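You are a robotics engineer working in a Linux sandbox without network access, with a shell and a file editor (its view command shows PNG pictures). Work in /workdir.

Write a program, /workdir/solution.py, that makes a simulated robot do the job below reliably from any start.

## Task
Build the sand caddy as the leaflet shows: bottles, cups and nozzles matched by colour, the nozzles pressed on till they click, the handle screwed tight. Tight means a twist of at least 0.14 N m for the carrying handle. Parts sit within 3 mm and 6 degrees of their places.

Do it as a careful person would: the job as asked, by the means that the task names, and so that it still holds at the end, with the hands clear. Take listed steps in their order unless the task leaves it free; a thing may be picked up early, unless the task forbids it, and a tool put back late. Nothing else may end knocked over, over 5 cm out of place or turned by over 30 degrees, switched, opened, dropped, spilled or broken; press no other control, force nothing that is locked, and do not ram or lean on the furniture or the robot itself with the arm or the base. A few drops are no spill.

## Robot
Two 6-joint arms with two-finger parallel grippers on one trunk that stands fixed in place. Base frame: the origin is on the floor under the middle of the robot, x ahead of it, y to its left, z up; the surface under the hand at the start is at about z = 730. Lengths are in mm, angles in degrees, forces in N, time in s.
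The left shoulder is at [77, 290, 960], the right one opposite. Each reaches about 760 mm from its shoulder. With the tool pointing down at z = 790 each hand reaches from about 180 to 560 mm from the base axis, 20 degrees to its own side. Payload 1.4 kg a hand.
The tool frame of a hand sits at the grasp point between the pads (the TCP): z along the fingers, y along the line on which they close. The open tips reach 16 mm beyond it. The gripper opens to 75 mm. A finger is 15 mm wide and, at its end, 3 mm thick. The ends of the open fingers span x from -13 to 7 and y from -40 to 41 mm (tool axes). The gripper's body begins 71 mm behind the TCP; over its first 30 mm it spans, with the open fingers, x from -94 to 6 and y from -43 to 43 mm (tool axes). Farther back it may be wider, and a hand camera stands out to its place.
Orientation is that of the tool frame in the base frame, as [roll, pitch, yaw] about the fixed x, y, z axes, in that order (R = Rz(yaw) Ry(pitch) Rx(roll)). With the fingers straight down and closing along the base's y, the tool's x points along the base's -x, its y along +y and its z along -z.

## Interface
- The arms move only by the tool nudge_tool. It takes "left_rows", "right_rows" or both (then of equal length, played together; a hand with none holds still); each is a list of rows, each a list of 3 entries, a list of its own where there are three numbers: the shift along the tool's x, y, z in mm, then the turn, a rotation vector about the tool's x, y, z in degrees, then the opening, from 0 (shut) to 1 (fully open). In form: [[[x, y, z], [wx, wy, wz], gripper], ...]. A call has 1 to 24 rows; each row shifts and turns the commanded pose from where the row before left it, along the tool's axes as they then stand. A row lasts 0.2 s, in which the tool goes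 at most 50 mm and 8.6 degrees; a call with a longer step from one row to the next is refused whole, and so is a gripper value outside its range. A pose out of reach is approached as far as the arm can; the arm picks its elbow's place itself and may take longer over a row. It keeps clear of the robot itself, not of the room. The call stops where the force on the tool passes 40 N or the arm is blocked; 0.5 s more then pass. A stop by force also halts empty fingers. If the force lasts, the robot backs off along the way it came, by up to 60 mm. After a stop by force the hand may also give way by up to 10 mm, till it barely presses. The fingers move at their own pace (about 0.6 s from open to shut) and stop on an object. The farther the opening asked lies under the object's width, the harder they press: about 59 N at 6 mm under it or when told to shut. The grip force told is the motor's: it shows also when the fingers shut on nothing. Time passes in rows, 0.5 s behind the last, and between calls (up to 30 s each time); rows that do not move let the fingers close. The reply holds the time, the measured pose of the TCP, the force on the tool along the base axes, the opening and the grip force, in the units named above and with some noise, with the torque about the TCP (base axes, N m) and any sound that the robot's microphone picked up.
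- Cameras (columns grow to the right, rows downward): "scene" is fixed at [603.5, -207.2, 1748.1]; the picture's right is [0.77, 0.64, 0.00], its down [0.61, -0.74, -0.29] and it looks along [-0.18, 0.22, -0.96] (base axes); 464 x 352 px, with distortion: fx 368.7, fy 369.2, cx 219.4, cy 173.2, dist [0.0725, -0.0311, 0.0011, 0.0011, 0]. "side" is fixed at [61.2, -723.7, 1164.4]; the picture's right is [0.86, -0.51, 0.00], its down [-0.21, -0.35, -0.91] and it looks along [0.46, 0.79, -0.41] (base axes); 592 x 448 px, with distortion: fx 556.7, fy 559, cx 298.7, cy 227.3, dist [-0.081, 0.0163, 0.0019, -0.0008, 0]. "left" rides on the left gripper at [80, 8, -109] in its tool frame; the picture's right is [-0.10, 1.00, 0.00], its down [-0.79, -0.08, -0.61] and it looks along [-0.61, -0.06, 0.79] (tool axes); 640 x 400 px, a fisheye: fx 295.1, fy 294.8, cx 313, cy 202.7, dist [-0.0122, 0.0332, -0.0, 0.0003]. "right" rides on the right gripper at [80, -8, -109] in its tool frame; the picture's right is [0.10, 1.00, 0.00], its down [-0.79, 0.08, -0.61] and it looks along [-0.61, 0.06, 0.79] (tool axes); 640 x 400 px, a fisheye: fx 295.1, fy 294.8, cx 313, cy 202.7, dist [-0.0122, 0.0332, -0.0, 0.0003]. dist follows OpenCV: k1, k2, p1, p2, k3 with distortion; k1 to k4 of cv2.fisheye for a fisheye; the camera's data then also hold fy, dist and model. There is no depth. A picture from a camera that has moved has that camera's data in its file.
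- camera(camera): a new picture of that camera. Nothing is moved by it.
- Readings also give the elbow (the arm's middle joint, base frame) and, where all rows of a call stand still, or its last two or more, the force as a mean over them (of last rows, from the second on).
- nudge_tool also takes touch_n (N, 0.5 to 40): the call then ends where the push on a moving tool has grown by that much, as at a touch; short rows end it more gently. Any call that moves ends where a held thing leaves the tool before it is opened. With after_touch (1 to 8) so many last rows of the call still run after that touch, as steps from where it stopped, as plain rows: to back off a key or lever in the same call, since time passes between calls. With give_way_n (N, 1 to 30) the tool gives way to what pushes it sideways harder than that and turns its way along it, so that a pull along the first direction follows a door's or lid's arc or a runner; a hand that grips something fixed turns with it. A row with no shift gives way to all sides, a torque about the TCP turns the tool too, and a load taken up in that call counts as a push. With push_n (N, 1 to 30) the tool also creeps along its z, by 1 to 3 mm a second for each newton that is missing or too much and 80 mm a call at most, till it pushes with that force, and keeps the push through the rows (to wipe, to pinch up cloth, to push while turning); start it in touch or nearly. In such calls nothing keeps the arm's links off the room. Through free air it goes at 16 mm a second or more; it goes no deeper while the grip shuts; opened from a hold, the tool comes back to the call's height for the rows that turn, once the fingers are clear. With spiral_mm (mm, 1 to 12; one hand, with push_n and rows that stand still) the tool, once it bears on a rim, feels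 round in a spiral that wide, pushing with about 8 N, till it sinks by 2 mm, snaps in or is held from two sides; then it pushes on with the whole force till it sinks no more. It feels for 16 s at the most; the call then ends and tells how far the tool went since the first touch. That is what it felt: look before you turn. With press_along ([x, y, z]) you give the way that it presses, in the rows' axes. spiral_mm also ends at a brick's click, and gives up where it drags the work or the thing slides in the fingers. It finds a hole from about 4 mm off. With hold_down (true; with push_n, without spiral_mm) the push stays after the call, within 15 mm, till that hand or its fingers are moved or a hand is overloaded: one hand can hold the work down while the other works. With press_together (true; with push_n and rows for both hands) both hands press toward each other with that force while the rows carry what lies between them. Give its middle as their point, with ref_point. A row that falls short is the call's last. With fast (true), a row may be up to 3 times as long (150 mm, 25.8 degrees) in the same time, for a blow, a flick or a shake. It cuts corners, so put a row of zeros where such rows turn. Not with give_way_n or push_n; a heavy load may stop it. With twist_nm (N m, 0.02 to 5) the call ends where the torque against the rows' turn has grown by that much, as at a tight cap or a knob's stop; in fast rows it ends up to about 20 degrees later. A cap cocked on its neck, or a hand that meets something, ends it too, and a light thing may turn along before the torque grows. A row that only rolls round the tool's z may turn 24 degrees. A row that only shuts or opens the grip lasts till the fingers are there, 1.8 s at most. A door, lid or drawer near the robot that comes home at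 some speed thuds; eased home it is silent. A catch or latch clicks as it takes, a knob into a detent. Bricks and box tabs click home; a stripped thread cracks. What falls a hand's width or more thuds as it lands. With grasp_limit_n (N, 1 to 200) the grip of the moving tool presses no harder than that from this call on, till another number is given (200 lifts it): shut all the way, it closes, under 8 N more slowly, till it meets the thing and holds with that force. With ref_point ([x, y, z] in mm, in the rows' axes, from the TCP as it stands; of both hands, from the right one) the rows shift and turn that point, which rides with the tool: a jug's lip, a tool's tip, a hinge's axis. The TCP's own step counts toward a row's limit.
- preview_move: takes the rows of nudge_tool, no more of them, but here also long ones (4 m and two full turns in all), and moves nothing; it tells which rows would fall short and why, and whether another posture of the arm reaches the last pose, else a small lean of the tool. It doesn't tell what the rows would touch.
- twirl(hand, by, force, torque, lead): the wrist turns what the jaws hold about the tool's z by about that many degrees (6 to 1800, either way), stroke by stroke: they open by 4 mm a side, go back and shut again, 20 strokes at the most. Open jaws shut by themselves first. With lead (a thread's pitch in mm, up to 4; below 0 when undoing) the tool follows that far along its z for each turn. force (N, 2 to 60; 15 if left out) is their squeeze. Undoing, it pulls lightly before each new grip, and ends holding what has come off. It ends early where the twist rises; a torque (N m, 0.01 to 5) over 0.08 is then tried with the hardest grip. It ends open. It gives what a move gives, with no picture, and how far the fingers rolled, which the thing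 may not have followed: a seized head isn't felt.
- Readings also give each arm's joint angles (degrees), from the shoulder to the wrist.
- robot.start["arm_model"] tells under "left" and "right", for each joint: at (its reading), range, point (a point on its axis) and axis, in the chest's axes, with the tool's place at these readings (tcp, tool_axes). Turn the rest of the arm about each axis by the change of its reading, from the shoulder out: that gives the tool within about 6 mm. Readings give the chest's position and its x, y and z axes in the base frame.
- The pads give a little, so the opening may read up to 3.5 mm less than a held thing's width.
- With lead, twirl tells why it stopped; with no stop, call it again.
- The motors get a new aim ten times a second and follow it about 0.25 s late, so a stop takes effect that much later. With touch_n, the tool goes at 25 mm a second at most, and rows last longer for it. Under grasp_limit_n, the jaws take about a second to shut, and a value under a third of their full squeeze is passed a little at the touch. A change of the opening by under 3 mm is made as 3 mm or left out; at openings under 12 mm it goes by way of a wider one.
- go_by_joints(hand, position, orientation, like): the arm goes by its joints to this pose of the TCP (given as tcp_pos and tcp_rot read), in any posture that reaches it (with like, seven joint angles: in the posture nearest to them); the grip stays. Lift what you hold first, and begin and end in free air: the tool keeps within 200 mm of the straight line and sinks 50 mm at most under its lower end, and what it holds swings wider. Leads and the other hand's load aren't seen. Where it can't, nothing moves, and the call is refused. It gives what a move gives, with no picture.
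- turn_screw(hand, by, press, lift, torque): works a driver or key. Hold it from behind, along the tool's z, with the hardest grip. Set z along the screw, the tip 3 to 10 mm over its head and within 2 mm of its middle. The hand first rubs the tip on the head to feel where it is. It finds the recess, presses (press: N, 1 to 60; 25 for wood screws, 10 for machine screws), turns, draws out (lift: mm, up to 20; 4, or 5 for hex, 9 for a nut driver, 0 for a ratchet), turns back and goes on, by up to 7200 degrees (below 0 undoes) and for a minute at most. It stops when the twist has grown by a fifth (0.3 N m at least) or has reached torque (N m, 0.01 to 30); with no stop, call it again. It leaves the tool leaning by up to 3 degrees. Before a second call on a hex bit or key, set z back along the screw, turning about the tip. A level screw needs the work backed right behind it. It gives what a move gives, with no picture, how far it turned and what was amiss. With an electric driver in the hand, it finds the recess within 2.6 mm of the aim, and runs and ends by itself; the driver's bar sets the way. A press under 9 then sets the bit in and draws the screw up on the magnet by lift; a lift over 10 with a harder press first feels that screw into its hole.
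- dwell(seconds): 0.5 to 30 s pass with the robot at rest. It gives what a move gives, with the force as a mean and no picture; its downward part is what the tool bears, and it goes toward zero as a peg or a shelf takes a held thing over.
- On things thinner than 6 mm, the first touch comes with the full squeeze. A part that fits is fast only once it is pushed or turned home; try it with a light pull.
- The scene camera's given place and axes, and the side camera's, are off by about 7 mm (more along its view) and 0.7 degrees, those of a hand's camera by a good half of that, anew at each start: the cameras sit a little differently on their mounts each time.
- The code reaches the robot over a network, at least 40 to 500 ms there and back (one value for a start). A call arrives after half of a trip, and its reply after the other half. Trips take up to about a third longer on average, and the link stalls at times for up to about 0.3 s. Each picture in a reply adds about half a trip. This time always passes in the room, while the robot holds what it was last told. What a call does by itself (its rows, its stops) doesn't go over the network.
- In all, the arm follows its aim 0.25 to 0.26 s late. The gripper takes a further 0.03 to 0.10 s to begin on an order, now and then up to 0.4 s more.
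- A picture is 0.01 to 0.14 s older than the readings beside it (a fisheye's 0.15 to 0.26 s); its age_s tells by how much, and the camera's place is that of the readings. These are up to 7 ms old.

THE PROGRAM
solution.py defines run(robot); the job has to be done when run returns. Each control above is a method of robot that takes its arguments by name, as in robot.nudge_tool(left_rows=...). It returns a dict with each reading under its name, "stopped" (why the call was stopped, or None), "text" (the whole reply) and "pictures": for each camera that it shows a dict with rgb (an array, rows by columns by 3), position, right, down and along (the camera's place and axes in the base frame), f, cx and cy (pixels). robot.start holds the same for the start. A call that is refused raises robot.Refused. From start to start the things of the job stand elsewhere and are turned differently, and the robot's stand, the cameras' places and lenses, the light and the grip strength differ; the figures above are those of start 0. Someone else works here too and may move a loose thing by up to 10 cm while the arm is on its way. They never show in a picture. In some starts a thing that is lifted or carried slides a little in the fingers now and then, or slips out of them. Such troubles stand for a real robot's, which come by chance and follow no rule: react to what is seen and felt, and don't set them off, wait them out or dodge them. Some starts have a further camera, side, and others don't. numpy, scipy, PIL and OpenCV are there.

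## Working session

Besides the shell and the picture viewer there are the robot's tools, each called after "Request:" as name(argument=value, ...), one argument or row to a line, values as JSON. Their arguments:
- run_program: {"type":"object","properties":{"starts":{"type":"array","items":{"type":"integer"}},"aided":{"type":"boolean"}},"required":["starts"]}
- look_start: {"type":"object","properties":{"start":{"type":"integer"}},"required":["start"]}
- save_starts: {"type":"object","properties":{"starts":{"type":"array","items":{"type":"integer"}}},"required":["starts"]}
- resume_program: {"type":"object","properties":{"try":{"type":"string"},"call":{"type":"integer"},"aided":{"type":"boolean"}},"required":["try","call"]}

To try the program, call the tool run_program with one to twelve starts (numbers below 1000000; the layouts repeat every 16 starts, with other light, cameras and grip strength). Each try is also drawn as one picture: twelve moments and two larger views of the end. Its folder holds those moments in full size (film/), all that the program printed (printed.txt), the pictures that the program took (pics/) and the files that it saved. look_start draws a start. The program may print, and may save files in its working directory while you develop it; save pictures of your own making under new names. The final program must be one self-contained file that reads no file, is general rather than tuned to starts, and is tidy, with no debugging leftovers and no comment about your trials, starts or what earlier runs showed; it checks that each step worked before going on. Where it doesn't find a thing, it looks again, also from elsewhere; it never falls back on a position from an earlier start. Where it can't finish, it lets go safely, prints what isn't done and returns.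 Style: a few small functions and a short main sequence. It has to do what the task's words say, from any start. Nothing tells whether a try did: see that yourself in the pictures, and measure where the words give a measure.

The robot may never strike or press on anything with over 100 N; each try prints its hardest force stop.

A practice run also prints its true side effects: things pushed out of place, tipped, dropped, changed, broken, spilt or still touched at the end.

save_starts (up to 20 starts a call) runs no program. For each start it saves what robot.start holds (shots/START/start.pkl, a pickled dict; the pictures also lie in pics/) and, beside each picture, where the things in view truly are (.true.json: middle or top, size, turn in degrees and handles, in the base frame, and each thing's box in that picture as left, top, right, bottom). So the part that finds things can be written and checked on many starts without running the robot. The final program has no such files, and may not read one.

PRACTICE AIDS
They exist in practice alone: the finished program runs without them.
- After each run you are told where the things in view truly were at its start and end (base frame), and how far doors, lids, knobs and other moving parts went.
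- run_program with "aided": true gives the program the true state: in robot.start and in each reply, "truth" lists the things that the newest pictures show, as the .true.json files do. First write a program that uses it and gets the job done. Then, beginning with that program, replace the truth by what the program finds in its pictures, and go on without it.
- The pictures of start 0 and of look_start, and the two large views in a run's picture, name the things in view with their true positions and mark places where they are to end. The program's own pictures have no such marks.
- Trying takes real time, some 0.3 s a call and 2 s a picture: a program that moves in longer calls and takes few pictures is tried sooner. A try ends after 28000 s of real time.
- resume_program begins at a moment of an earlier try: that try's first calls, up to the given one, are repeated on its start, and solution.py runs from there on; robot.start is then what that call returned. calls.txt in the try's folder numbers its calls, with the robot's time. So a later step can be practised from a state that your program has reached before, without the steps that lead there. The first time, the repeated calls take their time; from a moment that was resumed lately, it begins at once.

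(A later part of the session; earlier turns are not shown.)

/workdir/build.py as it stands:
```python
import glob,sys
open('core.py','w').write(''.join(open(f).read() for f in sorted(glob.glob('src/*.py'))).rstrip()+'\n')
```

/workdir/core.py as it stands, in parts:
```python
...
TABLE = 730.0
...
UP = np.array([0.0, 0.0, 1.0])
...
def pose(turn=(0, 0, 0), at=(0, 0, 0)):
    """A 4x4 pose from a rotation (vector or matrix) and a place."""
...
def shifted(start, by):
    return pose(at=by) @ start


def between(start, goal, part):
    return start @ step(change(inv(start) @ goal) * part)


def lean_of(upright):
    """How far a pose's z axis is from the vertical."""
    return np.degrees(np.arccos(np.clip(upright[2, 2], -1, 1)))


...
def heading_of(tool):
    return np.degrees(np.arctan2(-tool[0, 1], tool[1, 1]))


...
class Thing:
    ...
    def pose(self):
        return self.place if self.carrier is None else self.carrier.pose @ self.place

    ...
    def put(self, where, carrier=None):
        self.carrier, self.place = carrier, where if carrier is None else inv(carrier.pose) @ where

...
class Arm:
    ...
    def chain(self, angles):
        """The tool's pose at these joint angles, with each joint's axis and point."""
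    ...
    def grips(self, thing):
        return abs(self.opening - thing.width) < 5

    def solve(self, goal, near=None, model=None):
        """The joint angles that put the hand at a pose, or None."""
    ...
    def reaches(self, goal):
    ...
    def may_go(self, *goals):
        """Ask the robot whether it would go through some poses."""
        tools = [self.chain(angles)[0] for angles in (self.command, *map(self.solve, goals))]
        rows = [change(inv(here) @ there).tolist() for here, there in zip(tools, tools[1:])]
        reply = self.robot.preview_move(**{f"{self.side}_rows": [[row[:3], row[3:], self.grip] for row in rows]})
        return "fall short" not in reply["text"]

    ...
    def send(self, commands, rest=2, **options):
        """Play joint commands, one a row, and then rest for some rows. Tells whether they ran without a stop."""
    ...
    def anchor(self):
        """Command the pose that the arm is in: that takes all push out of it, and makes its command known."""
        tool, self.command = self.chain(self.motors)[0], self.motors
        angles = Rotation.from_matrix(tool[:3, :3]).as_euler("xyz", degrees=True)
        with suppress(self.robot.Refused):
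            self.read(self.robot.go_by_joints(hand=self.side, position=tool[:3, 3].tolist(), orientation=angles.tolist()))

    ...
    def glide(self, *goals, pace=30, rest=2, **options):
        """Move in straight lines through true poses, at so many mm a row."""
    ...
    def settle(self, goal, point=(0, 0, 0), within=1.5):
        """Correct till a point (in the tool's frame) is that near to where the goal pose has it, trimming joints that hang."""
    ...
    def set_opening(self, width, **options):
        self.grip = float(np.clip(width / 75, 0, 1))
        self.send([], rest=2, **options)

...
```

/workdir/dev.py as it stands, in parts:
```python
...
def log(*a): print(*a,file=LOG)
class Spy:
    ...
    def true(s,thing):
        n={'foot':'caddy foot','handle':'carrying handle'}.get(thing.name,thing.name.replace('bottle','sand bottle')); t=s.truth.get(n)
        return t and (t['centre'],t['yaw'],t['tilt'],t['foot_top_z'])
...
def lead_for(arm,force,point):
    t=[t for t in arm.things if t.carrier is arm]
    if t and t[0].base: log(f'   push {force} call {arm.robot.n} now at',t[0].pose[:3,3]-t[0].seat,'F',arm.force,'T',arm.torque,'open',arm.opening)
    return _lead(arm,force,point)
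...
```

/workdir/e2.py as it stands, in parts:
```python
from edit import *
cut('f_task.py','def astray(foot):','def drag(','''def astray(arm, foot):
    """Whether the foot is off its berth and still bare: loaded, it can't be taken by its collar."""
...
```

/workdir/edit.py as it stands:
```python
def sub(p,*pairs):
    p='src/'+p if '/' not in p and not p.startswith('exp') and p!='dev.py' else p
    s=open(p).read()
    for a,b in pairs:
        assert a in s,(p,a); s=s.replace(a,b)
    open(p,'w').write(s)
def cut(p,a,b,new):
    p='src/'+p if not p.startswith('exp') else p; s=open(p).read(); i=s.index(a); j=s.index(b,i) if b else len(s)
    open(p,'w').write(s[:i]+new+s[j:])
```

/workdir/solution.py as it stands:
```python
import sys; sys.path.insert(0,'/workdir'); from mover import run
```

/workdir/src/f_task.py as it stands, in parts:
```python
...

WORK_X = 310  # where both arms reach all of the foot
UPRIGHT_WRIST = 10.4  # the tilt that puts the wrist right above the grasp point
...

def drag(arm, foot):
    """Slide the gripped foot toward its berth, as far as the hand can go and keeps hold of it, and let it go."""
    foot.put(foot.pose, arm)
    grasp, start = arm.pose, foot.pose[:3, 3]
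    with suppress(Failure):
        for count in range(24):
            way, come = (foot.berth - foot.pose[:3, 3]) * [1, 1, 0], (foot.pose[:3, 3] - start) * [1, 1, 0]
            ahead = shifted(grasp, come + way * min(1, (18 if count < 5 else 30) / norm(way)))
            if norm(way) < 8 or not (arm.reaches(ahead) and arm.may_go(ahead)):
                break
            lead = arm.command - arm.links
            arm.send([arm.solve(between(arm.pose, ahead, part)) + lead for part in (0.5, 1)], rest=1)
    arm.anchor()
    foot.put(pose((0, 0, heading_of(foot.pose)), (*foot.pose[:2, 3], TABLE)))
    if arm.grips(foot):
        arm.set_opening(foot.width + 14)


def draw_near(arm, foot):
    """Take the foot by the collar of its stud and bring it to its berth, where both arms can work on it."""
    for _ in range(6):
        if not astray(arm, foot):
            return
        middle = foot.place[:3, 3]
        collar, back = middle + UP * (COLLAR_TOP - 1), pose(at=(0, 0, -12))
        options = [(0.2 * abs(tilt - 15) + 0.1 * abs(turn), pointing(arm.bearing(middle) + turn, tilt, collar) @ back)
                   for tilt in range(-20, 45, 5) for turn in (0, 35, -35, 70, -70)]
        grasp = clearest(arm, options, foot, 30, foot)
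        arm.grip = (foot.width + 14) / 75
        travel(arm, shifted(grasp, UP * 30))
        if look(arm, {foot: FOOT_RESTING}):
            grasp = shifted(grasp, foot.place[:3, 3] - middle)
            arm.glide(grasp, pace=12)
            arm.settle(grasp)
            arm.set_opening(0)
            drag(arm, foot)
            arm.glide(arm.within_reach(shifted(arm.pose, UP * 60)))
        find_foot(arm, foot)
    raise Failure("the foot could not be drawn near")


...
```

View /workdir/start0/pics/000_side.png

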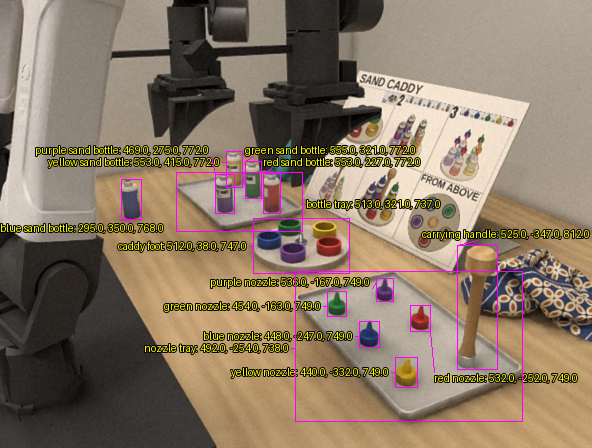

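```bash
cd /workdir && ls runs | tail -20 && grep -E "drag call|DRAW|MOVER|PLAN|!!" runs/035_start6/dev.txt | cut -c1-200 | head -90
```

```text
032_start14
032_start2
032_start4
032_start7
033_start100
033_start101
033_start102
033_start103
033_start104
033_start105
034_start101
034_start3
034_start6
034_start9
035_start101
035_start12
035_start3
035_start6
035_start7
035_start9
PLAN {'purple bottle': array([-85.,  10.,   0.])}
DRAW call 22 left from [462.52  29.67 730.  ] to [310.    16.32 730.  ] true ([461.0, 25.0, 747.0], -76.0, 0, [730.0, 764.0])
   drag call 30 foot [462.6   29.53 730.11] tilt 17 head -34 F [5.2 0.3 2.1] lead mm [-18.47   1.64  -7.3 ]
   drag call 32 foot [460.98  30.14 730.31] tilt 17 head -33 F [7.9 1.2 0.1] lead mm [-32.96   0.12  -6.2 ]
   drag call 34 foot [459.57  30.42 730.32] tilt 18 head -33 F [ 9.9  0.6 -0.4] lead mm [-47.63  -1.02  -4.52]
   drag call 36 foot [458.88  30.92 730.29] tilt 18 head -33 F [11.9  1.3 -1.7] lead mm [-63.    -2.19  -2.02]
   drag call 38 foot [453.35  30.31 730.49] tilt 17 head -33 F [12.7  3.9 -2.6] lead mm [-73.84  -2.01   0.67]
   drag call 40 foot [416.5   27.05 730.34] tilt 14 head -35 F [10.   0.2 -2.1] lead mm [-66.49   2.97   2.47]
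   drag call 42 foot [381.06  26.46 730.24] tilt 14 head -35 F [ 8.9 -1.1 -2.2] lead mm [-61.17   4.72   1.5 ]
   drag call 44 foot [351.21  24.21 730.  ] tilt 15 head -34 F [10.   0.  -2.2] lead mm [-60.96   6.5    0.93]
   drag call 46 foot [322.72  20.38 729.72] tilt 15 head -33 F [ 9.8  0.8 -0.9] lead mm [-60.8    9.44   0.9 ]
   drag call 48 foot [309.97  19.02 729.62] tilt 15 head -34 F [10.6  1.  -4. ] lead mm [-60.3    8.86   1.33]
   drag call 50 foot [313.71  16.77 730.  ] tilt 15 head -33 F [-0.2  0.2  0.4] lead mm [-2.9  0.6 -0.2]
DRAWN call 54 at [314.83  15.91 730.  ] true ([314.0, 8.0, 747.0], -78.0, 0, [730.0, 764.0])
MOVER away to [225.    26.32 730.  ]
DRAW call 83 left from [314.83  15.91 730.  ] to [225.    26.32 730.  ] true ([314.0, 8.0, 747.0], -78.0, 0, [730.0, 764.0])
   drag call 93 foot [313.65  14.82 730.03] tilt 17 head -48 F [5.  1.  2.2] lead mm [-15.39   0.65  -3.32]
   drag call 95 foot [312.84  15.36 730.41] tilt 18 head -47 F [6.5 0.5 0.5] lead mm [-30.57   2.77  -2.66]
   drag call 97 foot [311.34  16.5  730.46] tilt 17 head -47 F [10.3  0.9 -2.4] lead mm [-45.06   4.61  -1.37]
   drag call 99 foot [300.6   16.17 730.68] tilt 17 head -48 F [ 9.9 -0.8 -2.7] lead mm [-50.6    8.2    0.09]
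   drag call 101 foot [294.22  16.63 730.48] tilt 17 head -48 F [12.1 -0.2 -3.4] lead mm [-60.4   11.52   1.77]
   drag call 103 foot [297.28  13.74 730.  ] tilt 17 head -48 F [ 0.2 -1.4  0.2] lead mm [-4.2  1.4 -0.3]
   drag call 117 foot [296.84  13.5  730.21] tilt 17 head -49 F [4.3 0.4 1.5] lead mm [-15.79   2.41  -3.26]
   drag call 119 foot [295.97  14.43 730.54] tilt 18 head -48 F [ 8.5  0.9 -0.3] lead mm [-30.62   4.96  -2.66]
   drag call 121 foot [294.34  15.43 730.49] tilt 18 head -49 F [10.6  1.4 -0.7] lead mm [-44.79   7.57  -1.27]
   drag call 123 foot [287.74  15.92 730.48] tilt 17 head -49 F [11.6 -0.1 -2.8] lead mm [-53.92  11.1    0.6 ]
   drag call 125 foot [273.66  17.36 731.  ] tilt 16 head -51 F [10.  -1.9 -5.4] lead mm [-56.4   14.01   1.9 ]
   drag call 127 foot [276.66  14.27 730.  ] tilt 17 head -51 F [ 1.1 -0.7 -0.4] lead mm [-3.2  2.2  0.4]
   drag call 143 foot [276.43  14.7  730.35] tilt 17 head -52 F [4.1 1.1 2.6] lead mm [-14.54   1.93  -4.13]
   drag call 145 foot [277.06  14.43 730.  ] tilt 17 head -52 F [1.1 0.2 1. ] lead mm [-1.8 -0.3 -0.6]
   drag call 157 foot [276.19  14.25 730.26] tilt 17 head -52 F [ 4.6 -1.3  4.1] lead mm [-16.35   8.11  -5.59]
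   drag call 159 foot [276.66  13.64 730.  ] tilt 17 head -52 F [ 0.2 -0.2 -0.2] lead mm [-1.2  0.3 -0.4]
   drag call 173 foot [276.9   14.98 730.39] tilt 16 head -52 F [3.6 0.1 2.3] lead mm [-11.65   4.82  -3.19]
   drag call 175 foot [275.62  15.32 730.68] tilt 17 head -51 F [ 5.5  0.3 -1.1] lead mm [-26.16   8.37  -2.81]
   drag call 177 foot [276.79  13.74 730.  ] tilt 17 head -51 F [-0.6 -0.2  0. ] lead mm [-2.5  0.9 -0.5]
   drag call 192 foot [276.03  14.06 730.66] tilt 17 head -52 F [ 4.9 -0.5  3.3] lead mm [-13.96   1.04  -3.73]
   drag call 194 foot [276.32  13.67 730.  ] tilt 17 head -52 F [ 1.1  0.5 -0.7] lead mm [-1.6 -0.3 -0.2]
MOVER failed the foot could not be drawn near
MOVER done; est [277.18  14.57 730.  ] true ([276.0, 7.0, 747.0], -82.0, 0, [730.0, 764.0])
DRAW call 224 left from [277.64  15.3  730.  ] to [310.    16.32 730.  ] true ([276.0, 7.0, 747.0], -82.0, 0, [730.0, 764.0])
   drag call 234 foot [278.    15.08 729.62] tilt 13 head -52 F [-5.6  0.1  3.7] lead mm [14.96  0.83 -4.75]
   drag call 236 foot [278.44  15.09 729.96] tilt 13 head -53 F [-8.  -1.3  5.3] lead mm [30.74  2.33 -5.25]
   drag call 238 foot [279.39  15.05 729.88] tilt 13 head -53 F [-11.1  -2.4   6.9] lead mm [45.92  4.13 -4.72]
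   drag call 240 foot [280.15  14.77 729.7 ] tilt 13 head -53 F [-16.1  -2.    7.6] lead mm [61.13  6.59 -3.37]
   drag call 242 foot [281.05  14.57 729.8 ] tilt 13 head -53 F [-18.1  -3.2   9.1] lead mm [75.97  9.56 -1.45]
   drag call 244 foot [304.75  19.11 730.08] tilt 14 head -55 F [-14.8  -1.3   8.5] lead mm [79.72 10.9   1.03]
   drag call 246 foot [300.93  19.71 730.  ] tilt 14 head -55 F [0.5 0.1 0.8] lead mm [ 3.4  0.4 -0.8]
DRAWN call 250 at [301.18  19.4  730.  ] true ([300.0, 12.0, 747.0], -83.0, 0, [730.0, 764.0])
```

```bash
cd /workdir && grep -E "drag call|DRAW|MOVER|PLAN|!!|PRINT" runs/035_start101/dev.txt | cut -c1-170 | head -70; echo; grep -E "DRAW|MOVER|PLAN|PRINT" runs/035_start{3,7,9,12}/dev.txt | cut -c1-200
```

```text
PLAN {'purple bottle': array([-20., -95.,   0.])}
DRAW call 23 right from [443.51 -52.05 730.  ] to [310.   -28.63 730.  ] true ([443.0, -34.0, 747.0], -80.0, 0, [730.0, 764.0])
   drag call 31 foot [443.1  -51.63 730.38] tilt 18 head 33 F [ 4.6 -1.1  4.8] lead mm [-20.52  -1.49  -8.66]
   drag call 33 foot [441.35 -51.73 730.53] tilt 17 head 32 F [ 5.7 -2.9  2.5] lead mm [-34.87  -0.16  -8.19]
   drag call 35 foot [440.01 -51.64 730.62] tilt 17 head 32 F [ 8.6 -2.9 -0.7] lead mm [-49.77   0.72  -7.14]
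   drag call 37 foot [439.25 -50.98 730.61] tilt 17 head 32 F [11.9 -2.3 -1.2] lead mm [-65.19   0.7   -5.56]
   drag call 39 foot [434.41 -49.79 731.05] tilt 17 head 32 F [12.7 -1.8 -0.9] lead mm [-76.64  -0.2   -3.86]
   drag call 41 foot [400.31 -44.19 731.23] tilt 14 head 33 F [10.1 -1.  -1.6] lead mm [-71.36  -5.1   -2.54]
   drag call 43 foot [368.02 -39.58 731.18] tilt 14 head 34 F [ 9.3  0.8 -1.4] lead mm [-68.3   -8.81  -3.65]
   drag call 45 foot [337.77 -34.71 730.96] tilt 15 head 33 F [11.6 -0.5 -1.1] lead mm [-67.13 -12.03  -4.52]
   drag call 47 foot [316.16 -30.62 731.07] tilt 16 head 32 F [10.6 -0.8 -0.4] lead mm [-71.29 -15.54  -5.26]
   drag call 49 foot [319.99 -29.5  730.  ] tilt 16 head 32 F [-0.5 -0.5 -0.3] lead mm [-3.2  1.8 -0.1]
DRAWN call 53 at [322.62 -29.8  730.  ] true ([321.0, -21.0, 747.0], -81.0, 0, [730.0, 764.0])
MOVER away to [ 290.   -123.63  730.  ]
DRAW call 83 left from [322.62 -29.8  730.  ] to [ 290.   -123.63  730.  ] true ([321.0, -21.0, 747.0], -81.0, 0, [730.0, 764.0])
   drag call 95 foot [321.56 -30.61 730.19] tilt 14 head -51 F [0.  4.6 2.3] lead mm [  0.8  -11.67  -5.04]
   drag call 97 foot [321.35 -31.68 730.32] tilt 13 head -51 F [0.1 7.  4.9] lead mm [ -4.73 -26.57  -4.76]
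   drag call 99 foot [321.37 -32.74 730.49] tilt 13 head -51 F [2.3 9.9 6.6] lead mm [-10.7  -41.13  -3.91]
   drag call 101 foot [321.16 -33.88 730.64] tilt 13 head -51 F [ 4.7 11.2 10.7] lead mm [-16.73 -55.28  -2.64]
   drag call 103 foot [321.11 -34.86 730.59] tilt 13 head -51 F [ 4.9 13.7 10.4] lead mm [-23.12 -69.26  -0.8 ]
   drag call 105 foot [320.85 -36.16 730.69] tilt 13 head -51 F [ 5.8 19.6 11. ] lead mm [-35.12 -93.1    1.58]
   drag call 107 foot [308.65 -69.62 731.29] tilt 17 head -52 F [ 2.  14.  15.5] lead mm [-35.79 -84.44   4.89]
   drag call 109 foot [306.81 -70.63 730.74] tilt 11 head -51 F [ 5.  20.9 12.8] lead mm [ -46.89 -107.67    5.15]
   drag call 111 foot [306.63 -72.69 730.77] tilt 11 head -51 F [ 8.6 22.7 15.5] lead mm [ -60.88 -128.54   12.19]
   !! 113 nudge_tool stopped in row 3 (left hand): the arm was blocked; the commanded pose is now the measured one ['stopped in row 3 (left hand): the arm was blocked; th
   drag call 114 foot [ 282.57 -132.9   733.  ] tilt 19 head -53 F [ 0.7  0.2 -0.1] lead mm [-0.9 -0.3  0.1]
   drag call 116 foot [ 282.81 -131.1   732.96] tilt 16 head -52 F [-1.1  1.3 -1.5] lead mm [ 4.15  5.87 -3.13]
   drag call 118 foot [ 282.92 -130.19  732.47] tilt 15 head -52 F [-2.6 -0.7  0.9] lead mm [10.2  12.29 -5.6 ]
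   drag call 120 foot [ 283.4  -129.57  732.21] tilt 15 head -52 F [-4.  -0.8  0.7] lead mm [15.93 18.39 -7.71]
   drag call 122 foot [ 283.39 -129.12  731.93] tilt 15 head -52 F [-3.8 -3.4  2.1] lead mm [21.27 24.01 -9.45]
   drag call 124 foot [ 283.65 -128.57  731.85] tilt 15 head -52 F [-4.6 -3.2  2.5] lead mm [ 26.53  29.32 -11.02]
   drag call 126 foot [ 284.07 -128.51  731.93] tilt 15 head -52 F [-4.9 -6.   4.3] lead mm [ 31.28  34.47 -12.63]
   drag call 128 foot [ 284.1  -130.87  730.  ] tilt 15 head -52 F [-1.2 -0.1 -0.2] lead mm [ 1.7  2.9 -0.9]
DRAWN call 132 at [ 282.78 -131.34  730.  ] true ([287.0, -123.0, 747.0], -82.0, 0, [730.0, 764.0])
MOVER done; est [ 282.78 -131.34  730.  ] true ([287.0, -123.0, 747.0], -82.0, 0, [730.0, 764.0])
PRINT Trying again: the foot has been moved
DRAW call 156 right from [ 281.35 -129.92  730.  ] to [310.   -28.63 730.  ] true ([287.0, -123.0, 747.0], -82.0, 0, [730.0, 764.0])
   !! 161 nudge_tool stopped in row 5 (right hand): the force on the tool passed its limit at 40 N (the readings are from after the stop); the commanded pose is now the m
   drag call 167 foot [ 280.17 -129.86  730.02] tilt 13 head 37 F [-2.1 -4.   5.5] lead mm [ 8.02 13.61 -1.97]
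   drag call 169 foot [ 280.01 -128.64  730.25] tilt 13 head 37 F [ 1.  -8.4  8.6] lead mm [11.1  28.54 -1.53]
   drag call 171 foot [ 280.29 -128.14  730.16] tilt 13 head 37 F [ -0.4 -10.1  11.9] lead mm [13.65 43.88 -0.2 ]
   drag call 173 foot [ 280.64 -127.31  730.36] tilt 13 head 37 F [ -0.9 -13.2  13.8] lead mm [16.   58.57  1.69]
   drag call 175 foot [ 280.46 -126.51  730.24] tilt 13 head 37 F [ -1.3 -16.5  16.9] lead mm [18.13 73.47  4.32]
   drag call 177 foot [ 279.88 -125.63  730.25] tilt 11 head 37 F [ -1.1 -21.4  21.4] lead mm [20.51 99.42  7.62]
   !! 179 nudge_tool stopped in row 3 (right hand): the force on the tool passed its limit at 40 N (the readings are from after the stop); the commanded pose is now the m
   drag call 180 foot [ 279.89 -131.56  730.99] tilt 11 head 37 F [ 1.3 -1.5 -0.6] lead mm [-0.4  0.4  0.1]
   drag call 182 foot [ 279.52 -129.47  730.65] tilt 11 head 37 F [ 1.2 -2.3  6.5] lead mm [ 6.02 24.32 -0.21]
   drag call 184 foot [ 280.03 -128.32  730.63] tilt 12 head 37 F [-0.2 -7.3  8.7] lead mm [11.15 49.01  2.02]
   drag call 186 foot [ 280.24 -127.31  730.71] tilt 12 head 37 F [ -1.6 -12.2  14.3] lead mm [15.85 73.25  6.19]
   drag call 188 foot [ 280.54 -125.78  730.68] tilt 12 head 37 F [  0.2 -16.5  18.3] lead mm [18.79 97.25 12.  ]
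   drag call 190 foot [ 280.73 -124.72  730.46] tilt 12 head 37 F [ -0.8 -23.7  21.3] lead mm [ 20.52 121.02  18.99]
   !! 192 nudge_tool stopped in row 3 (right hand): the force on the tool passed its limit at 41 N (the readings are from after the stop); the commanded pose is now the m
   drag call 193 foot [ 279.84 -131.28  730.78] tilt 11 head 37 F [-0.5  0.2  0.8] lead mm [-0.4  0.7  0.1]
   drag call 195 foot [ 279.39 -129.24  730.55] tilt 11 head 37 F [-0.4 -3.7  5.9] lead mm [ 6.16 24.38 -0.11]
   drag call 197 foot [ 279.89 -127.63  730.73] tilt 12 head 37 F [ 0.7 -7.5 10.9] lead mm [11.56 48.92  2.26]
   drag call 199 foot [ 280.07 -126.6   730.4 ] tilt 12 head 37 F [ -2.2 -13.5  12.4] lead mm [16.32 73.76  6.15]
   drag call 201 foot [ 280.21 -125.59  730.07] tilt 11 head 37 F [ -2.3 -17.9  19.2] lead mm [19.74 97.92 11.73]
   drag call 203 foot [ 280.69 -124.32  730.45] tilt 11 head 37 F [ -0.9 -23.6  21.4] lead mm [ 21.13 121.33  19.15]
   !! 205 nudge_tool stopped in row 3 (right hand): the force on the tool passed its limit at 41 N (the readings are from after the stop); the commanded pose is now the m
   drag call 206 foot [ 279.76 -130.76  730.87] tilt 11 head 37 F [-0.6 -0.2 -0.3] lead mm [-0.3  0.4 -0.1]
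   drag call 208 foot [ 279.79 -129.28  730.76] tilt 11 head 37 F [ 1.1 -4.4  8.2] lead mm [ 6.13 24.47 -0.5 ]
   drag call 210 foot [ 280.09 -127.81  730.73] tilt 11 head 37 F [-0.7 -8.3 11.6] lead mm [11.26 49.01  1.67]
   drag call 212 foot [ 280.09 -126.59  730.4 ] tilt 12 head 37 F [ -2.8 -14.   15.6] lead mm [15.86 73.39  6.25]
   drag call 214 foot [ 280.63 -125.28  730.47] tilt 12 head 37 F [ -0.5 -16.9  20.1] lead mm [18.82 97.3  12.38]
   drag call 216 foot [ 280.96 -124.16  730.35] tilt 12 head 37 F [ -2.4 -22.9  21.6] lead mm [ 20.32 120.99  19.71]
   drag call 218 foot [ 279.19 -129.51  730.  ] tilt 11 head 37 F [0.4 0.6 0.4] lead mm [-0.8  4.3 -1. ]
   drag call 234 foot [ 280.42 -128.63  730.14] tilt 13 head 37 F [-1.9 -4.3  7.6] lead mm [ 5.38 11.34 -6.37]
   drag call 236 foot [ 280.31 -127.8   730.3 ] tilt 12 head 37 F [-1.6 -9.2 11.1] lead mm [ 8.38 26.77 -6.54]
   drag call 238 foot [ 279.96 -127.04  730.1 ] tilt 12 head 37 F [ -0.9 -11.8  14.9] lead mm [11.35 41.96 -5.6 ]
   drag call 240 foot [ 280.31 -126.08  730.21] tilt 12 head 37 F [ -0.1 -13.4  19.6] lead mm [13.63 56.6  -3.78]

runs/035_start3/dev.txt:PLAN {'purple bottle': array([-80., -55.,   0.])}
runs/035_start3/dev.txt:DRAW call 22 left from [493.22  48.86 730.  ] to [310.    26.87 730.  ] true ([491.0, 37.0, 747.0], -93.0, 0, [730.0, 764.0])
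runs/035_start3/dev.txt:DRAWN call 56 at [323.96  27.68 730.  ] true ([322.0, 21.0, 747.0], -88.0, 0, [730.0, 764.0])
runs/035_start3/dev.txt:MOVER away to [230.   -28.13 730.  ]
runs/035_start3/dev.txt:DRAW call 82 left from [323.96  27.68 730.  ] to [230.   -28.13 730.  ] true ([322.0, 21.0, 747.0], -88.0, 0, [730.0, 764.0])
runs/035_start3/dev.txt:MOVER failed the foot could not be drawn near
runs/035_start3/dev.txt:MOVER done; est [280.03  -6.53 730.  ] true ([277.0, -12.0, 747.0], -88.0, 0, [730.0, 764.0])
runs/035_start3/dev.txt:PRINT Trying again: the foot has been moved
runs/035_start3/dev.txt:DRAW call 258 left from [280.3   -5.32 730.  ] to [310.    26.87 730.  ] true ([277.0, -12.0, 747.0], -88.0, 0, [730.0, 764.0])
runs/035_start3/dev.txt:DRAWN call 282 at [305.67  21.8  730.  ] true ([303.0, 15.0, 747.0], -88.0, 0, [730.0, 764.0])
runs/035_start7/dev.txt:PLAN {'purple bottle': array([-75.,  60.,   0.])}
runs/035_start7/dev.txt:DRAW call 23 right from [ 457.73 -109.67  730.  ] to [310. -55. 730.] true ([453.0, -96.0, 747.0], 148.0, 0, [730.0, 764.0])
runs/035_start7/dev.txt:DRAWN call 57 at [315.4  -55.23 730.  ] true ([313.0, -40.0, 747.0], 148.0, 0, [730.0, 764.0])
runs/035_start7/dev.txt:MOVER away to [235.   5. 730.]
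runs/035_start7/dev.txt:DRAW call 90 right from [315.4  -55.23 730.  ] to [235.   5. 730.] true ([313.0, -40.0, 747.0], 148.0, 0, [730.0, 764.0])
runs/035_start7/dev.txt:MOVER failed the foot could not be drawn near
runs/035_start7/dev.txt:MOVER done; est [294.07 -35.69 730.  ] true ([290.0, -19.0, 747.0], 147.0, 0, [730.0, 764.0])
runs/035_start7/dev.txt:PRINT Trying again: the foot has been moved
runs/035_start7/dev.txt:DRAW call 261 left from [292.98 -35.56 730.  ] to [310. -55. 730.] true ([290.0, -19.0, 747.0], 147.0, 0, [730.0, 764.0])
runs/035_start7/dev.txt:DRAWN call 518 at [293.76 -36.35 730.  ] true ([291.0, -20.0, 747.0], 147.0, 0, [730.0, 764.0])
runs/035_start9/dev.txt:PLAN {'purple bottle': array([-80., -55.,   0.])}
runs/035_start9/dev.txt:DRAW call 23 right from [453.92 -42.87 730.  ] to [310.   -23.58 730.  ] true ([448.0, -19.0, 747.0], -60.0, 0, [730.0, 764.0])
runs/035_start9/dev.txt:DRAWN call 59 at [306.84 -21.48 730.  ] true ([302.0, 2.0, 747.0], -60.0, 0, [730.0, 764.0])
runs/035_start9/dev.txt:MOVER away to [230.   -78.58 730.  ]
runs/035_start9/dev.txt:DRAW call 86 left from [306.84 -21.48 730.  ] to [230.   -78.58 730.  ] true ([302.0, 2.0, 747.0], -60.0, 0, [730.0, 764.0])
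runs/035_start9/dev.txt:MOVER failed the foot could not be drawn near
runs/035_start9/dev.txt:MOVER done; est [292.61 -33.86 730.  ] true ([287.0, -10.0, 747.0], -63.0, 0, [730.0, 764.0])
runs/035_start12/dev.txt:PLAN {'purple bottle': array([-75.,  60.,   0.])}
runs/035_start12/dev.txt:DRAW call 22 left from [467.88  18.19 730.  ] to [310.  10. 730.] true ([465.0, 28.0, 747.0], -9.0, 0, [730.0, 764.0])
runs/035_start12/dev.txt:DRAWN call 56 at [323.    10.85 730.  ] true ([321.0, 17.0, 747.0], -10.0, 0, [730.0, 764.0])
runs/035_start12/dev.txt:MOVER away to [235.  70. 730.]
runs/035_start12/dev.txt:DRAW call 85 left from [323.    10.85 730.  ] to [235.  70. 730.] true ([321.0, 17.0, 747.0], -10.0, 0, [730.0, 764.0])
runs/035_start12/dev.txt:MOVER failed the foot could not be drawn near
runs/035_start12/dev.txt:MOVER done; est [294.51  26.13 730.  ] true ([292.0, 33.0, 747.0], -11.0, 0, [730.0, 764.0])
runs/035_start12/dev.txt:PRINT Trying again: the left hand finds no way to reach with the purple bottle
```

```bash
cd /workdir && awk '/DRAW call 156/,/drag call 169/' runs/035_start101/dev.txt | cut -c1-330; sed -n 150,166p runs/035_start101/calls.txt | cut -c1-200; ls runs/035_start101/fit | head -50
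```

```text
DRAW call 156 right from [ 281.35 -129.92  730.  ] to [310.   -28.63 730.  ] true ([287.0, -123.0, 747.0], -82.0, 0, [730.0, 764.0])
   glide call 158 t 230.3 to [ 278.88 -131.81  790.59] miss [-5.93 -0.99 -4.86] dq [ 0.28  0.38  0.98 -0.7  -0.38  0.12] lead [ 0.14  0.42 -0.33  0.2   0.05  0.34] trim [0. 0. 0. 0. 0. 0.]
   fit 34 call 160 foot:0.96 moved [-0.34 -0.64  0.02] pass [-0.12  0.04 -0.28] 0.1s
   !! 161 nudge_tool stopped in row 5 (right hand): the force on the tool passed its limit at 40 N (the readings are from after the stop); the commanded pose is now the measured one ['stopped in row 5 (right hand): the force on the tool passed its limit at 40 N (the readings are from after the stop); the commanded pose is now th
   glide call 162 t 234.0 to [ 278.55 -132.45  760.59] miss [-5.58 -0.43  0.4 ] dq [ 0.37 -0.34  0.3   0.87 -0.26  0.22] lead [ 0.09  0.   -0.01  0.    0.08  0.02] trim [0. 0. 0. 0. 0. 0.]
   glide call 163 t 235.3 to [ 278.55 -132.45  760.59] miss [-1.97  0.72  0.6 ] dq [ 0.18 -0.24  0.14  0.23 -0.23  0.2 ] lead [-0.3   0.54 -0.37 -0.59  0.45 -0.31] trim [0. 0. 0. 0. 0. 0.]
   glide call 164 t 236.4 to [ 278.55 -132.45  760.59] miss [0.95 1.02 0.62] dq [-0.01 -0.25  0.25 -0.58 -0.08  0.13] lead [-0.32  0.9  -0.67  0.01  0.59 -0.5 ] trim [ 0.    0.12  0.    0.    0.11 -0.1 ]
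   drag call 167 foot [ 280.17 -129.86  730.02] tilt 13 head 37 F [-2.1 -4.   5.5] lead mm [ 8.02 13.61 -1.97]
   drag call 169 foot [ 280.01 -128.64  730.25] tilt 13 head 37 F [ 1.  -8.4  8.6] lead mm [11.1  28.54 -1.53]
150 210.5 s nudge_tool
151 213.4 s nudge_tool
152 216.1 s nudge_tool
153 217.4 s nudge_tool
154 218.9 s nudge_tool
155 224.5 s nudge_tool
156 225.6 s nudge_tool
157 226.0 s preview_move
158 230.3 s nudge_tool
159 231.2 s nudge_tool
160 231.4 s camera
161 233.2 s nudge_tool
162 234.0 s go_by_joints
163 235.3 s nudge_tool
164 236.4 s nudge_tool
165 237.7 s nudge_tool
166 237.9 s preview_move
001.jpg
002.jpg
003.jpg
004.jpg
005.jpg
006.jpg
007.jpg
008.jpg
009.jpg
010.jpg
011.jpg
012.jpg
013.jpg
014.jpg
015.jpg
016.jpg
017.jpg
018.jpg
019.jpg
020.jpg
021.jpg
022.jpg
023.jpg
024.jpg
025.jpg
026.jpg
027.jpg
028.jpg
029.jpg
030.jpg
031.jpg
032.jpg
033.jpg
034.jpg
035.jpg
036.jpg
037.jpg
038.jpg
039.jpg
040.jpg
041.jpg
042.jpg
043.jpg
044.jpg
045.jpg
046.jpg
047.jpg
048.jpg
049.jpg
050.jpg
```

```bash
cd /workdir && cat > exp15.py <<'EOF'
"""How heavy is the foot?"""
from dev import *
class Done(Exception): pass
def drag(arm,foot):
    foot.put(foot.pose,arm); base=arm.links.copy()
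    for f in (0,2,4,6,8,10,12,14):
        arm.send([base+arm.lead_for(UP*f,(0,0,12))],rest=3)
        log('LIFT',f,'foot',foot.pose[:3,3],'lean',round(lean_of(foot.pose),1),'F',arm.force,'T',arm.torque,'open',arm.opening,'lead mm',arm.chain(arm.command)[0][:3,3]-arm.chain(arm.motors)[0][:3,3])
        if foot.pose[2,3]>TABLE+12: break
    arm.robot.camera(camera='scene'); log('TRUE',arm.robot.true(foot))
    for g in np.arange(f,-1,-2):
        arm.send([base+arm.lead_for(UP*g,(0,0,12))],rest=3)
        log('DOWN',g,'foot',foot.pose[:3,3],'lean',round(lean_of(foot.pose),1),'F',arm.force)
    arm.set_opening(36)
    raise Done
core.drag=drag
def run(robot):
    try: core.run(Spy(robot))
    except Done: pass
EOF
echo "import sys; sys.path.insert(0,'/workdir'); from exp15 import run" > solution.py
```

```text
(no output)
```

Request:
run_program(
  starts=[6,9],
  aided=true,
)

```text
start 6: the program ran to its end; ended at 82 s after 50 calls; force stops 0; side effects: none; picture: runs/036_start6/film.png
truly, at the start (base frame, mm): caddy foot middle [461.0, 25.0, 747.0], turned -76.0 degrees; red sand bottle middle [503.0, 227.0, 772.0], turned -140.0 degrees; yellow sand bottle middle [503.0, 415.0, 772.0], turned -65.0 degrees; green sand bottle middle [505.0, 321.0, 772.0], turned -90.0 degrees; blue sand bottle middle [311.0, 332.0, 768.0], turned -59.0 degrees; purple sand bottle middle [419.0, 275.0, 772.0], turned -65.0 degrees; red nozzle middle [483.0, -246.0, 749.0], turned -97.0 degrees; yellow nozzle middle [387.0, -321.0, 749.0], turned -97.0 degrees; green nozzle middle [409.0, -152.0, 749.0], turned -97.0 degrees; blue nozzle middle [400.0, -236.0, 749.0], turned -97.0 degrees; purple nozzle middle [492.0, -161.0, 749.0], turned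 -97.0 degrees; carrying handle middle [471.0, -340.0, 812.0], turned -97.0 degrees; nozzle tray middle [443.0, -245.0, 738.0], turned -97.0 degrees; bottle tray middle [463.0, 321.0, 737.0], turned -90.0 degrees; batik mat middle [681.0, -292.0, 754.0], its own corners [[761.0, -251.0, 731.0], [679.0, -390.0, 733.0], [738.0, -340.0, 754.0], [622.0, -224.0, 731.0]], 22% lying open; caddy leaflet middle [727.0, 51.0, 863.0], turned -95.0 degrees
truly, at the end (base frame, mm): caddy foot middle [461.0, 24.0, 747.0], turned -76.0 degrees; red sand bottle middle [503.0, 227.0, 772.0], turned -140.0 degrees; yellow sand bottle middle [503.0, 415.0, 772.0], turned -65.0 degrees; green sand bottle middle [505.0, 321.0, 772.0], turned -90.0 degrees; blue sand bottle middle [311.0, 332.0, 768.0], turned -59.0 degrees; purple sand bottle middle [419.0, 275.0, 772.0], turned -65.0 degrees; red nozzle middle [483.0, -246.0, 749.0], turned -97.0 degrees; yellow nozzle middle [387.0, -321.0, 749.0], turned -97.0 degrees; green nozzle middle [409.0, -152.0, 749.0], turned -97.0 degrees; blue nozzle middle [400.0, -236.0, 749.0], turned -97.0 degrees; purple nozzle middle [492.0, -161.0, 749.0], turned -97.0 degrees; carrying handle middle [471.0, -340.0, 812.0], turned -97.0 degrees; nozzle tray middle [443.0, -245.0, 738.0], turned -97.0 degrees; bottle tray middle [463.0, 321.0, 737.0], turned -90.0 degrees; batik mat middle [681.0, -292.0, 754.0], its own corners [[761.0, -251.0, 731.0], [679.0, -390.0, 733.0], [738.0, -340.0, 754.0], [622.0, -224.0, 731.0]], 22% lying open
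Stopped: the foot has slipped out of the fingers. Not put on: purple bottle, blue bottle, green bottle, yellow bottle, red bottle, purple nozzle, blue nozzle, green nozzle, yellow nozzle, red nozzle, handle.

start 9: the program ran to its end; ended at 84 s after 49 calls; force stops 0; side effects: none; picture: runs/036_start9/film.png
truly, at the start (base frame, mm): caddy foot middle [448.0, -19.0, 747.0], turned -60.0 degrees; red sand bottle middle [499.0, 162.0, 772.0], turned -144.0 degrees; yellow sand bottle middle [511.0, 350.0, 772.0], turned -69.0 degrees; green sand bottle middle [507.0, 256.0, 772.0], turned -94.0 degrees; blue sand bottle middle [398.0, 316.0, 772.0], turned 71.0 degrees; purple sand bottle middle [418.0, 215.0, 772.0], turned -69.0 degrees; red nozzle middle [490.0, -303.0, 749.0], turned -94.0 degrees; yellow nozzle middle [399.0, -385.0, 749.0], turned -94.0 degrees; green nozzle middle [411.0, -215.0, 749.0], turned -94.0 degrees; blue nozzle middle [407.0, -299.0, 749.0], turned -94.0 degrees; purple nozzle middle [494.0, -219.0, 749.0], turned -94.0 degrees; carrying handle middle [484.0, -398.0, 812.0], turned -94.0 degrees; nozzle tray middle [450.0, -306.0, 738.0], turned -94.0 degrees; bottle tray middle [465.0, 258.0, 737.0], turned -94.0 degrees; caddy leaflet middle [720.0, -25.0, 863.0], turned -91.0 degrees
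truly, at the end (base frame, mm): caddy foot middle [448.0, -19.0, 747.0], turned -60.0 degrees; red sand bottle middle [499.0, 162.0, 772.0], turned -144.0 degrees; yellow sand bottle middle [511.0, 350.0, 772.0], turned -69.0 degrees; green sand bottle middle [507.0, 256.0, 772.0], turned -94.0 degrees; blue sand bottle middle [398.0, 316.0, 772.0], turned 71.0 degrees; purple sand bottle middle [418.0, 215.0, 772.0], turned -69.0 degrees; red nozzle middle [490.0, -303.0, 749.0], turned -94.0 degrees; yellow nozzle middle [399.0, -385.0, 749.0], turned -94.0 degrees; green nozzle middle [411.0, -215.0, 749.0], turned -94.0 degrees; blue nozzle middle [407.0, -299.0, 749.0], turned -94.0 degrees; purple nozzle middle [494.0, -219.0, 749.0], turned -94.0 degrees; carrying handle middle [484.0, -398.0, 812.0], turned -94.0 degrees; nozzle tray middle [450.0, -306.0, 738.0], turned -94.0 degrees; bottle tray middle [465.0, 258.0, 737.0], turned -94.0 degrees; batik mat middle [680.0, -342.0, 754.0], its own corners [[761.0, -301.0, 731.0], [679.0, -440.0, 733.0], [738.0, -390.0, 754.0], [622.0, -274.0, 731.0]], 22% lying open
Stopped: the foot has slipped out of the fingers. Not put on: purple bottle, blue bottle, green bottle, yellow bottle, red bottle, purple nozzle, blue nozzle, green nozzle, yellow nozzle, red nozzle, handle.
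```

```bash
cd /workdir && grep -hE "LIFT|DOWN|TRUE" runs/036_start{6,9}/dev.txt | cut -c1-200
```

```text
LIFT 0 foot [462.4   30.31 730.2 ] lean 0.0 F [ 0.2 -1.  -0.3] T [-0.08  0.02 -0.02] open 21.2 lead mm [-0.04 -0.26 -0.2 ]
LIFT 2 foot [462.73  30.08 730.53] lean 0.1 F [-0.9  0.8 -3.3] T [-0.06  0.06 -0.06] open 21.2 lead mm [ 4.27 -3.07  6.64]
LIFT 4 foot [462.91  29.95 730.63] lean 0.1 F [ 0.5  1.1 -4.2] T [-0.04  0.08 -0.04] open 21.2 lead mm [ 8.63 -5.94 13.83]
LIFT 6 foot [463.07  29.84 730.85] lean 0.2 F [ 1.8 -0.5 -5. ] T [0.01 0.07 0.  ] open 21.2 lead mm [12.76 -9.04 21.05]
LIFT 8 foot [463.27  29.7  731.06] lean 0.2 F [ 0.3 -1.3 -8.8] T [-0.01  0.08 -0.02] open 21.2 lead mm [ 17.07 -11.62  28.43]
LIFT 10 foot [463.48  29.56 731.46] lean 0.2 F [ -0.1   0.5 -10.3] T [-0.04  0.09 -0.01] open 21.2 lead mm [ 21.63 -13.49  35.73]
LIFT 12 foot [463.7   29.4  731.69] lean 0.3 F [  0.6  -0.1 -11.5] T [-0.03  0.1   0.01] open 21.2 lead mm [ 25.39 -16.4   43.37]
LIFT 14 foot [463.94  29.23 731.92] lean 0.4 F [ -0.7   0.7 -14.4] T [-0.08  0.1  -0.01] open 21.2 lead mm [ 29.46 -18.82  51.18]
TRUE ([461.0, 24.0, 747.0], -76.0, 0, [730.0, 764.0])
DOWN 14 foot [463.9   29.26 731.89] lean 0.3 F [  0.4  -0.2 -14.1]
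DOWN 12 foot [463.65  29.43 731.69] lean 0.3 F [  0.6  -1.  -11.8]
DOWN 10 foot [463.61  29.47 731.29] lean 0.3 F [ 0.  -0.3 -9.8]
DOWN 8 foot [463.32  29.67 731.06] lean 0.2 F [ 0.3  1.5 -7.6]
DOWN 6 foot [463.06  29.87 730.83] lean 0.1 F [-0.8  0.7 -6.4]
DOWN 4 foot [462.88  30.   730.93] lean 0.1 F [ 2.5 -1.6 -4.5]
DOWN 2 foot [462.59  30.2  730.4 ] lean 0.0 F [-0.7 -0.1 -1.9]
DOWN 0 foot [462.27  30.42 730.6 ] lean 0.0 F [-0.1  0.  -0.5]
LIFT 0 foot [454.03 -42.38 730.3 ] lean 0.0 F [1.1 1.3 1.1] T [ 0.04  0.03 -0.01] open 21.5 lead mm [ 0.18 -0.18 -0.3 ]
LIFT 2 foot [454.3  -42.19 730.52] lean 0.1 F [ 0.2  0.1 -1.1] T [ 0.09 -0.01  0.01] open 21.5 lead mm [4.47 2.7  6.42]
LIFT 4 foot [454.54 -42.01 730.72] lean 0.1 F [-0.2 -1.3 -3.8] T [0.05 0.03 0.02] open 21.5 lead mm [ 8.61  5.64 13.27]
LIFT 6 foot [454.61 -41.86 731.04] lean 0.2 F [-0.9 -0.4 -6.6] T [0.08 0.05 0.02] open 21.5 lead mm [13.04  8.31 20.17]
LIFT 8 foot [454.72 -41.77 731.37] lean 0.3 F [ 1.2  0.9 -6.4] T [0.07 0.08 0.03] open 21.5 lead mm [17.44 10.97 27.21]
LIFT 10 foot [454.91 -41.64 731.57] lean 0.3 F [ 0.4  0.7 -9.9] T [-0.02  0.1   0.04] open 21.5 lead mm [21.19 14.17 34.48]
LIFT 12 foot [454.95 -41.22 731.76] lean 0.3 F [  0.5  -0.3 -11.5] T [0.02 0.06 0.  ] open 21.5 lead mm [24.87 17.06 41.89]
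LIFT 14 foot [455.2  -41.04 731.99] lean 0.4 F [ -0.6  -0.6 -13.9] T [0.03 0.11 0.03] open 21.5 lead mm [28.73 19.54 49.43]
TRUE ([448.0, -19.0, 747.0], -60.0, 0, [730.0, 764.0])
DOWN 14 foot [455.2  -41.04 731.99] lean 0.4 F [ -1.2   0.5 -15.2]
DOWN 12 foot [454.97 -41.17 731.76] lean 0.3 F [  0.8   0.4 -11.3]
DOWN 10 foot [454.75 -41.33 731.57] lean 0.3 F [ 1.3  1.1 -9.6]
DOWN 8 foot [454.53 -41.49 731.37] lean 0.3 F [ 2.2  1.3 -7.1]
DOWN 6 foot [454.68 -41.58 731.15] lean 0.2 F [ 0.7  0.8 -5. ]
DOWN 4 foot [454.57 -41.67 730.74] lean 0.2 F [-0.4  0.4 -4.1]
DOWN 2 foot [454.01 -42.07 730.62] lean 0.1 F [-0.5 -0.5 -2. ]
DOWN 0 foot [453.82 -42.21 730.42] lean 0.1 F [ 1.1 -0.1 -0.6]
```

```bash
cd /workdir && python3 - <<'EOF'
from edit import *
cut('f_task.py','def drag(arm, foot):','def draw_near','''def drag(arm, foot):
    """Slide the gripped foot toward its berth, as far as the hand can go and keeps hold of it, and let it go.

    The foot is too heavy to carry, so the hand only takes some weight off it, and pulls harder as long as it sticks.
    """
    foot.put(foot.pose, arm)
    grasp, start, pull, come = arm.pose, foot.pose[:3, 3], 5, np.zeros(3)
    whole = (foot.berth - start) * [1, 1, 0]
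    with suppress(Failure):
        while (whole - come) @ whole > 2 * norm(whole) and pull < 18:
            way = (whole - come) / norm(whole - come)
            ahead = shifted(grasp, come + way * min(20, norm(whole - come)))
            if not (arm.reaches(ahead) and arm.may_go(ahead)):
                break
            lead = arm.lead_for(pull * way + 8 * UP, (0, 0, 12))
            if not arm.send([arm.solve(between(arm.pose, ahead, part)) + lead for part in (0.5, 1)], rest=1):
                break
            before, come = come, (foot.pose[:3, 3] - start) * [1, 1, 0]
            pull += (come - before) @ way < 6
    arm.anchor()
    foot.put(pose((0, 0, heading_of(foot.pose)), (*foot.pose[:2, 3], TABLE)))
    if arm.grips(foot):
        arm.set_opening(foot.width + 14)


''')
sub('f_task.py',('''            arm.glide(grasp, pace=12)
            arm.settle(grasp)
''','''            arm.settle(shifted(grasp, UP * 22))
            arm.glide(grasp, pace=6)
            arm.settle(grasp)
'''),('WORK_X = 310','WORK_X = 315'))
EOF
python3 build.py && echo "import sys; sys.path.insert(0,'/workdir'); from mover import run" > solution.py
```

```text
(no output)
```

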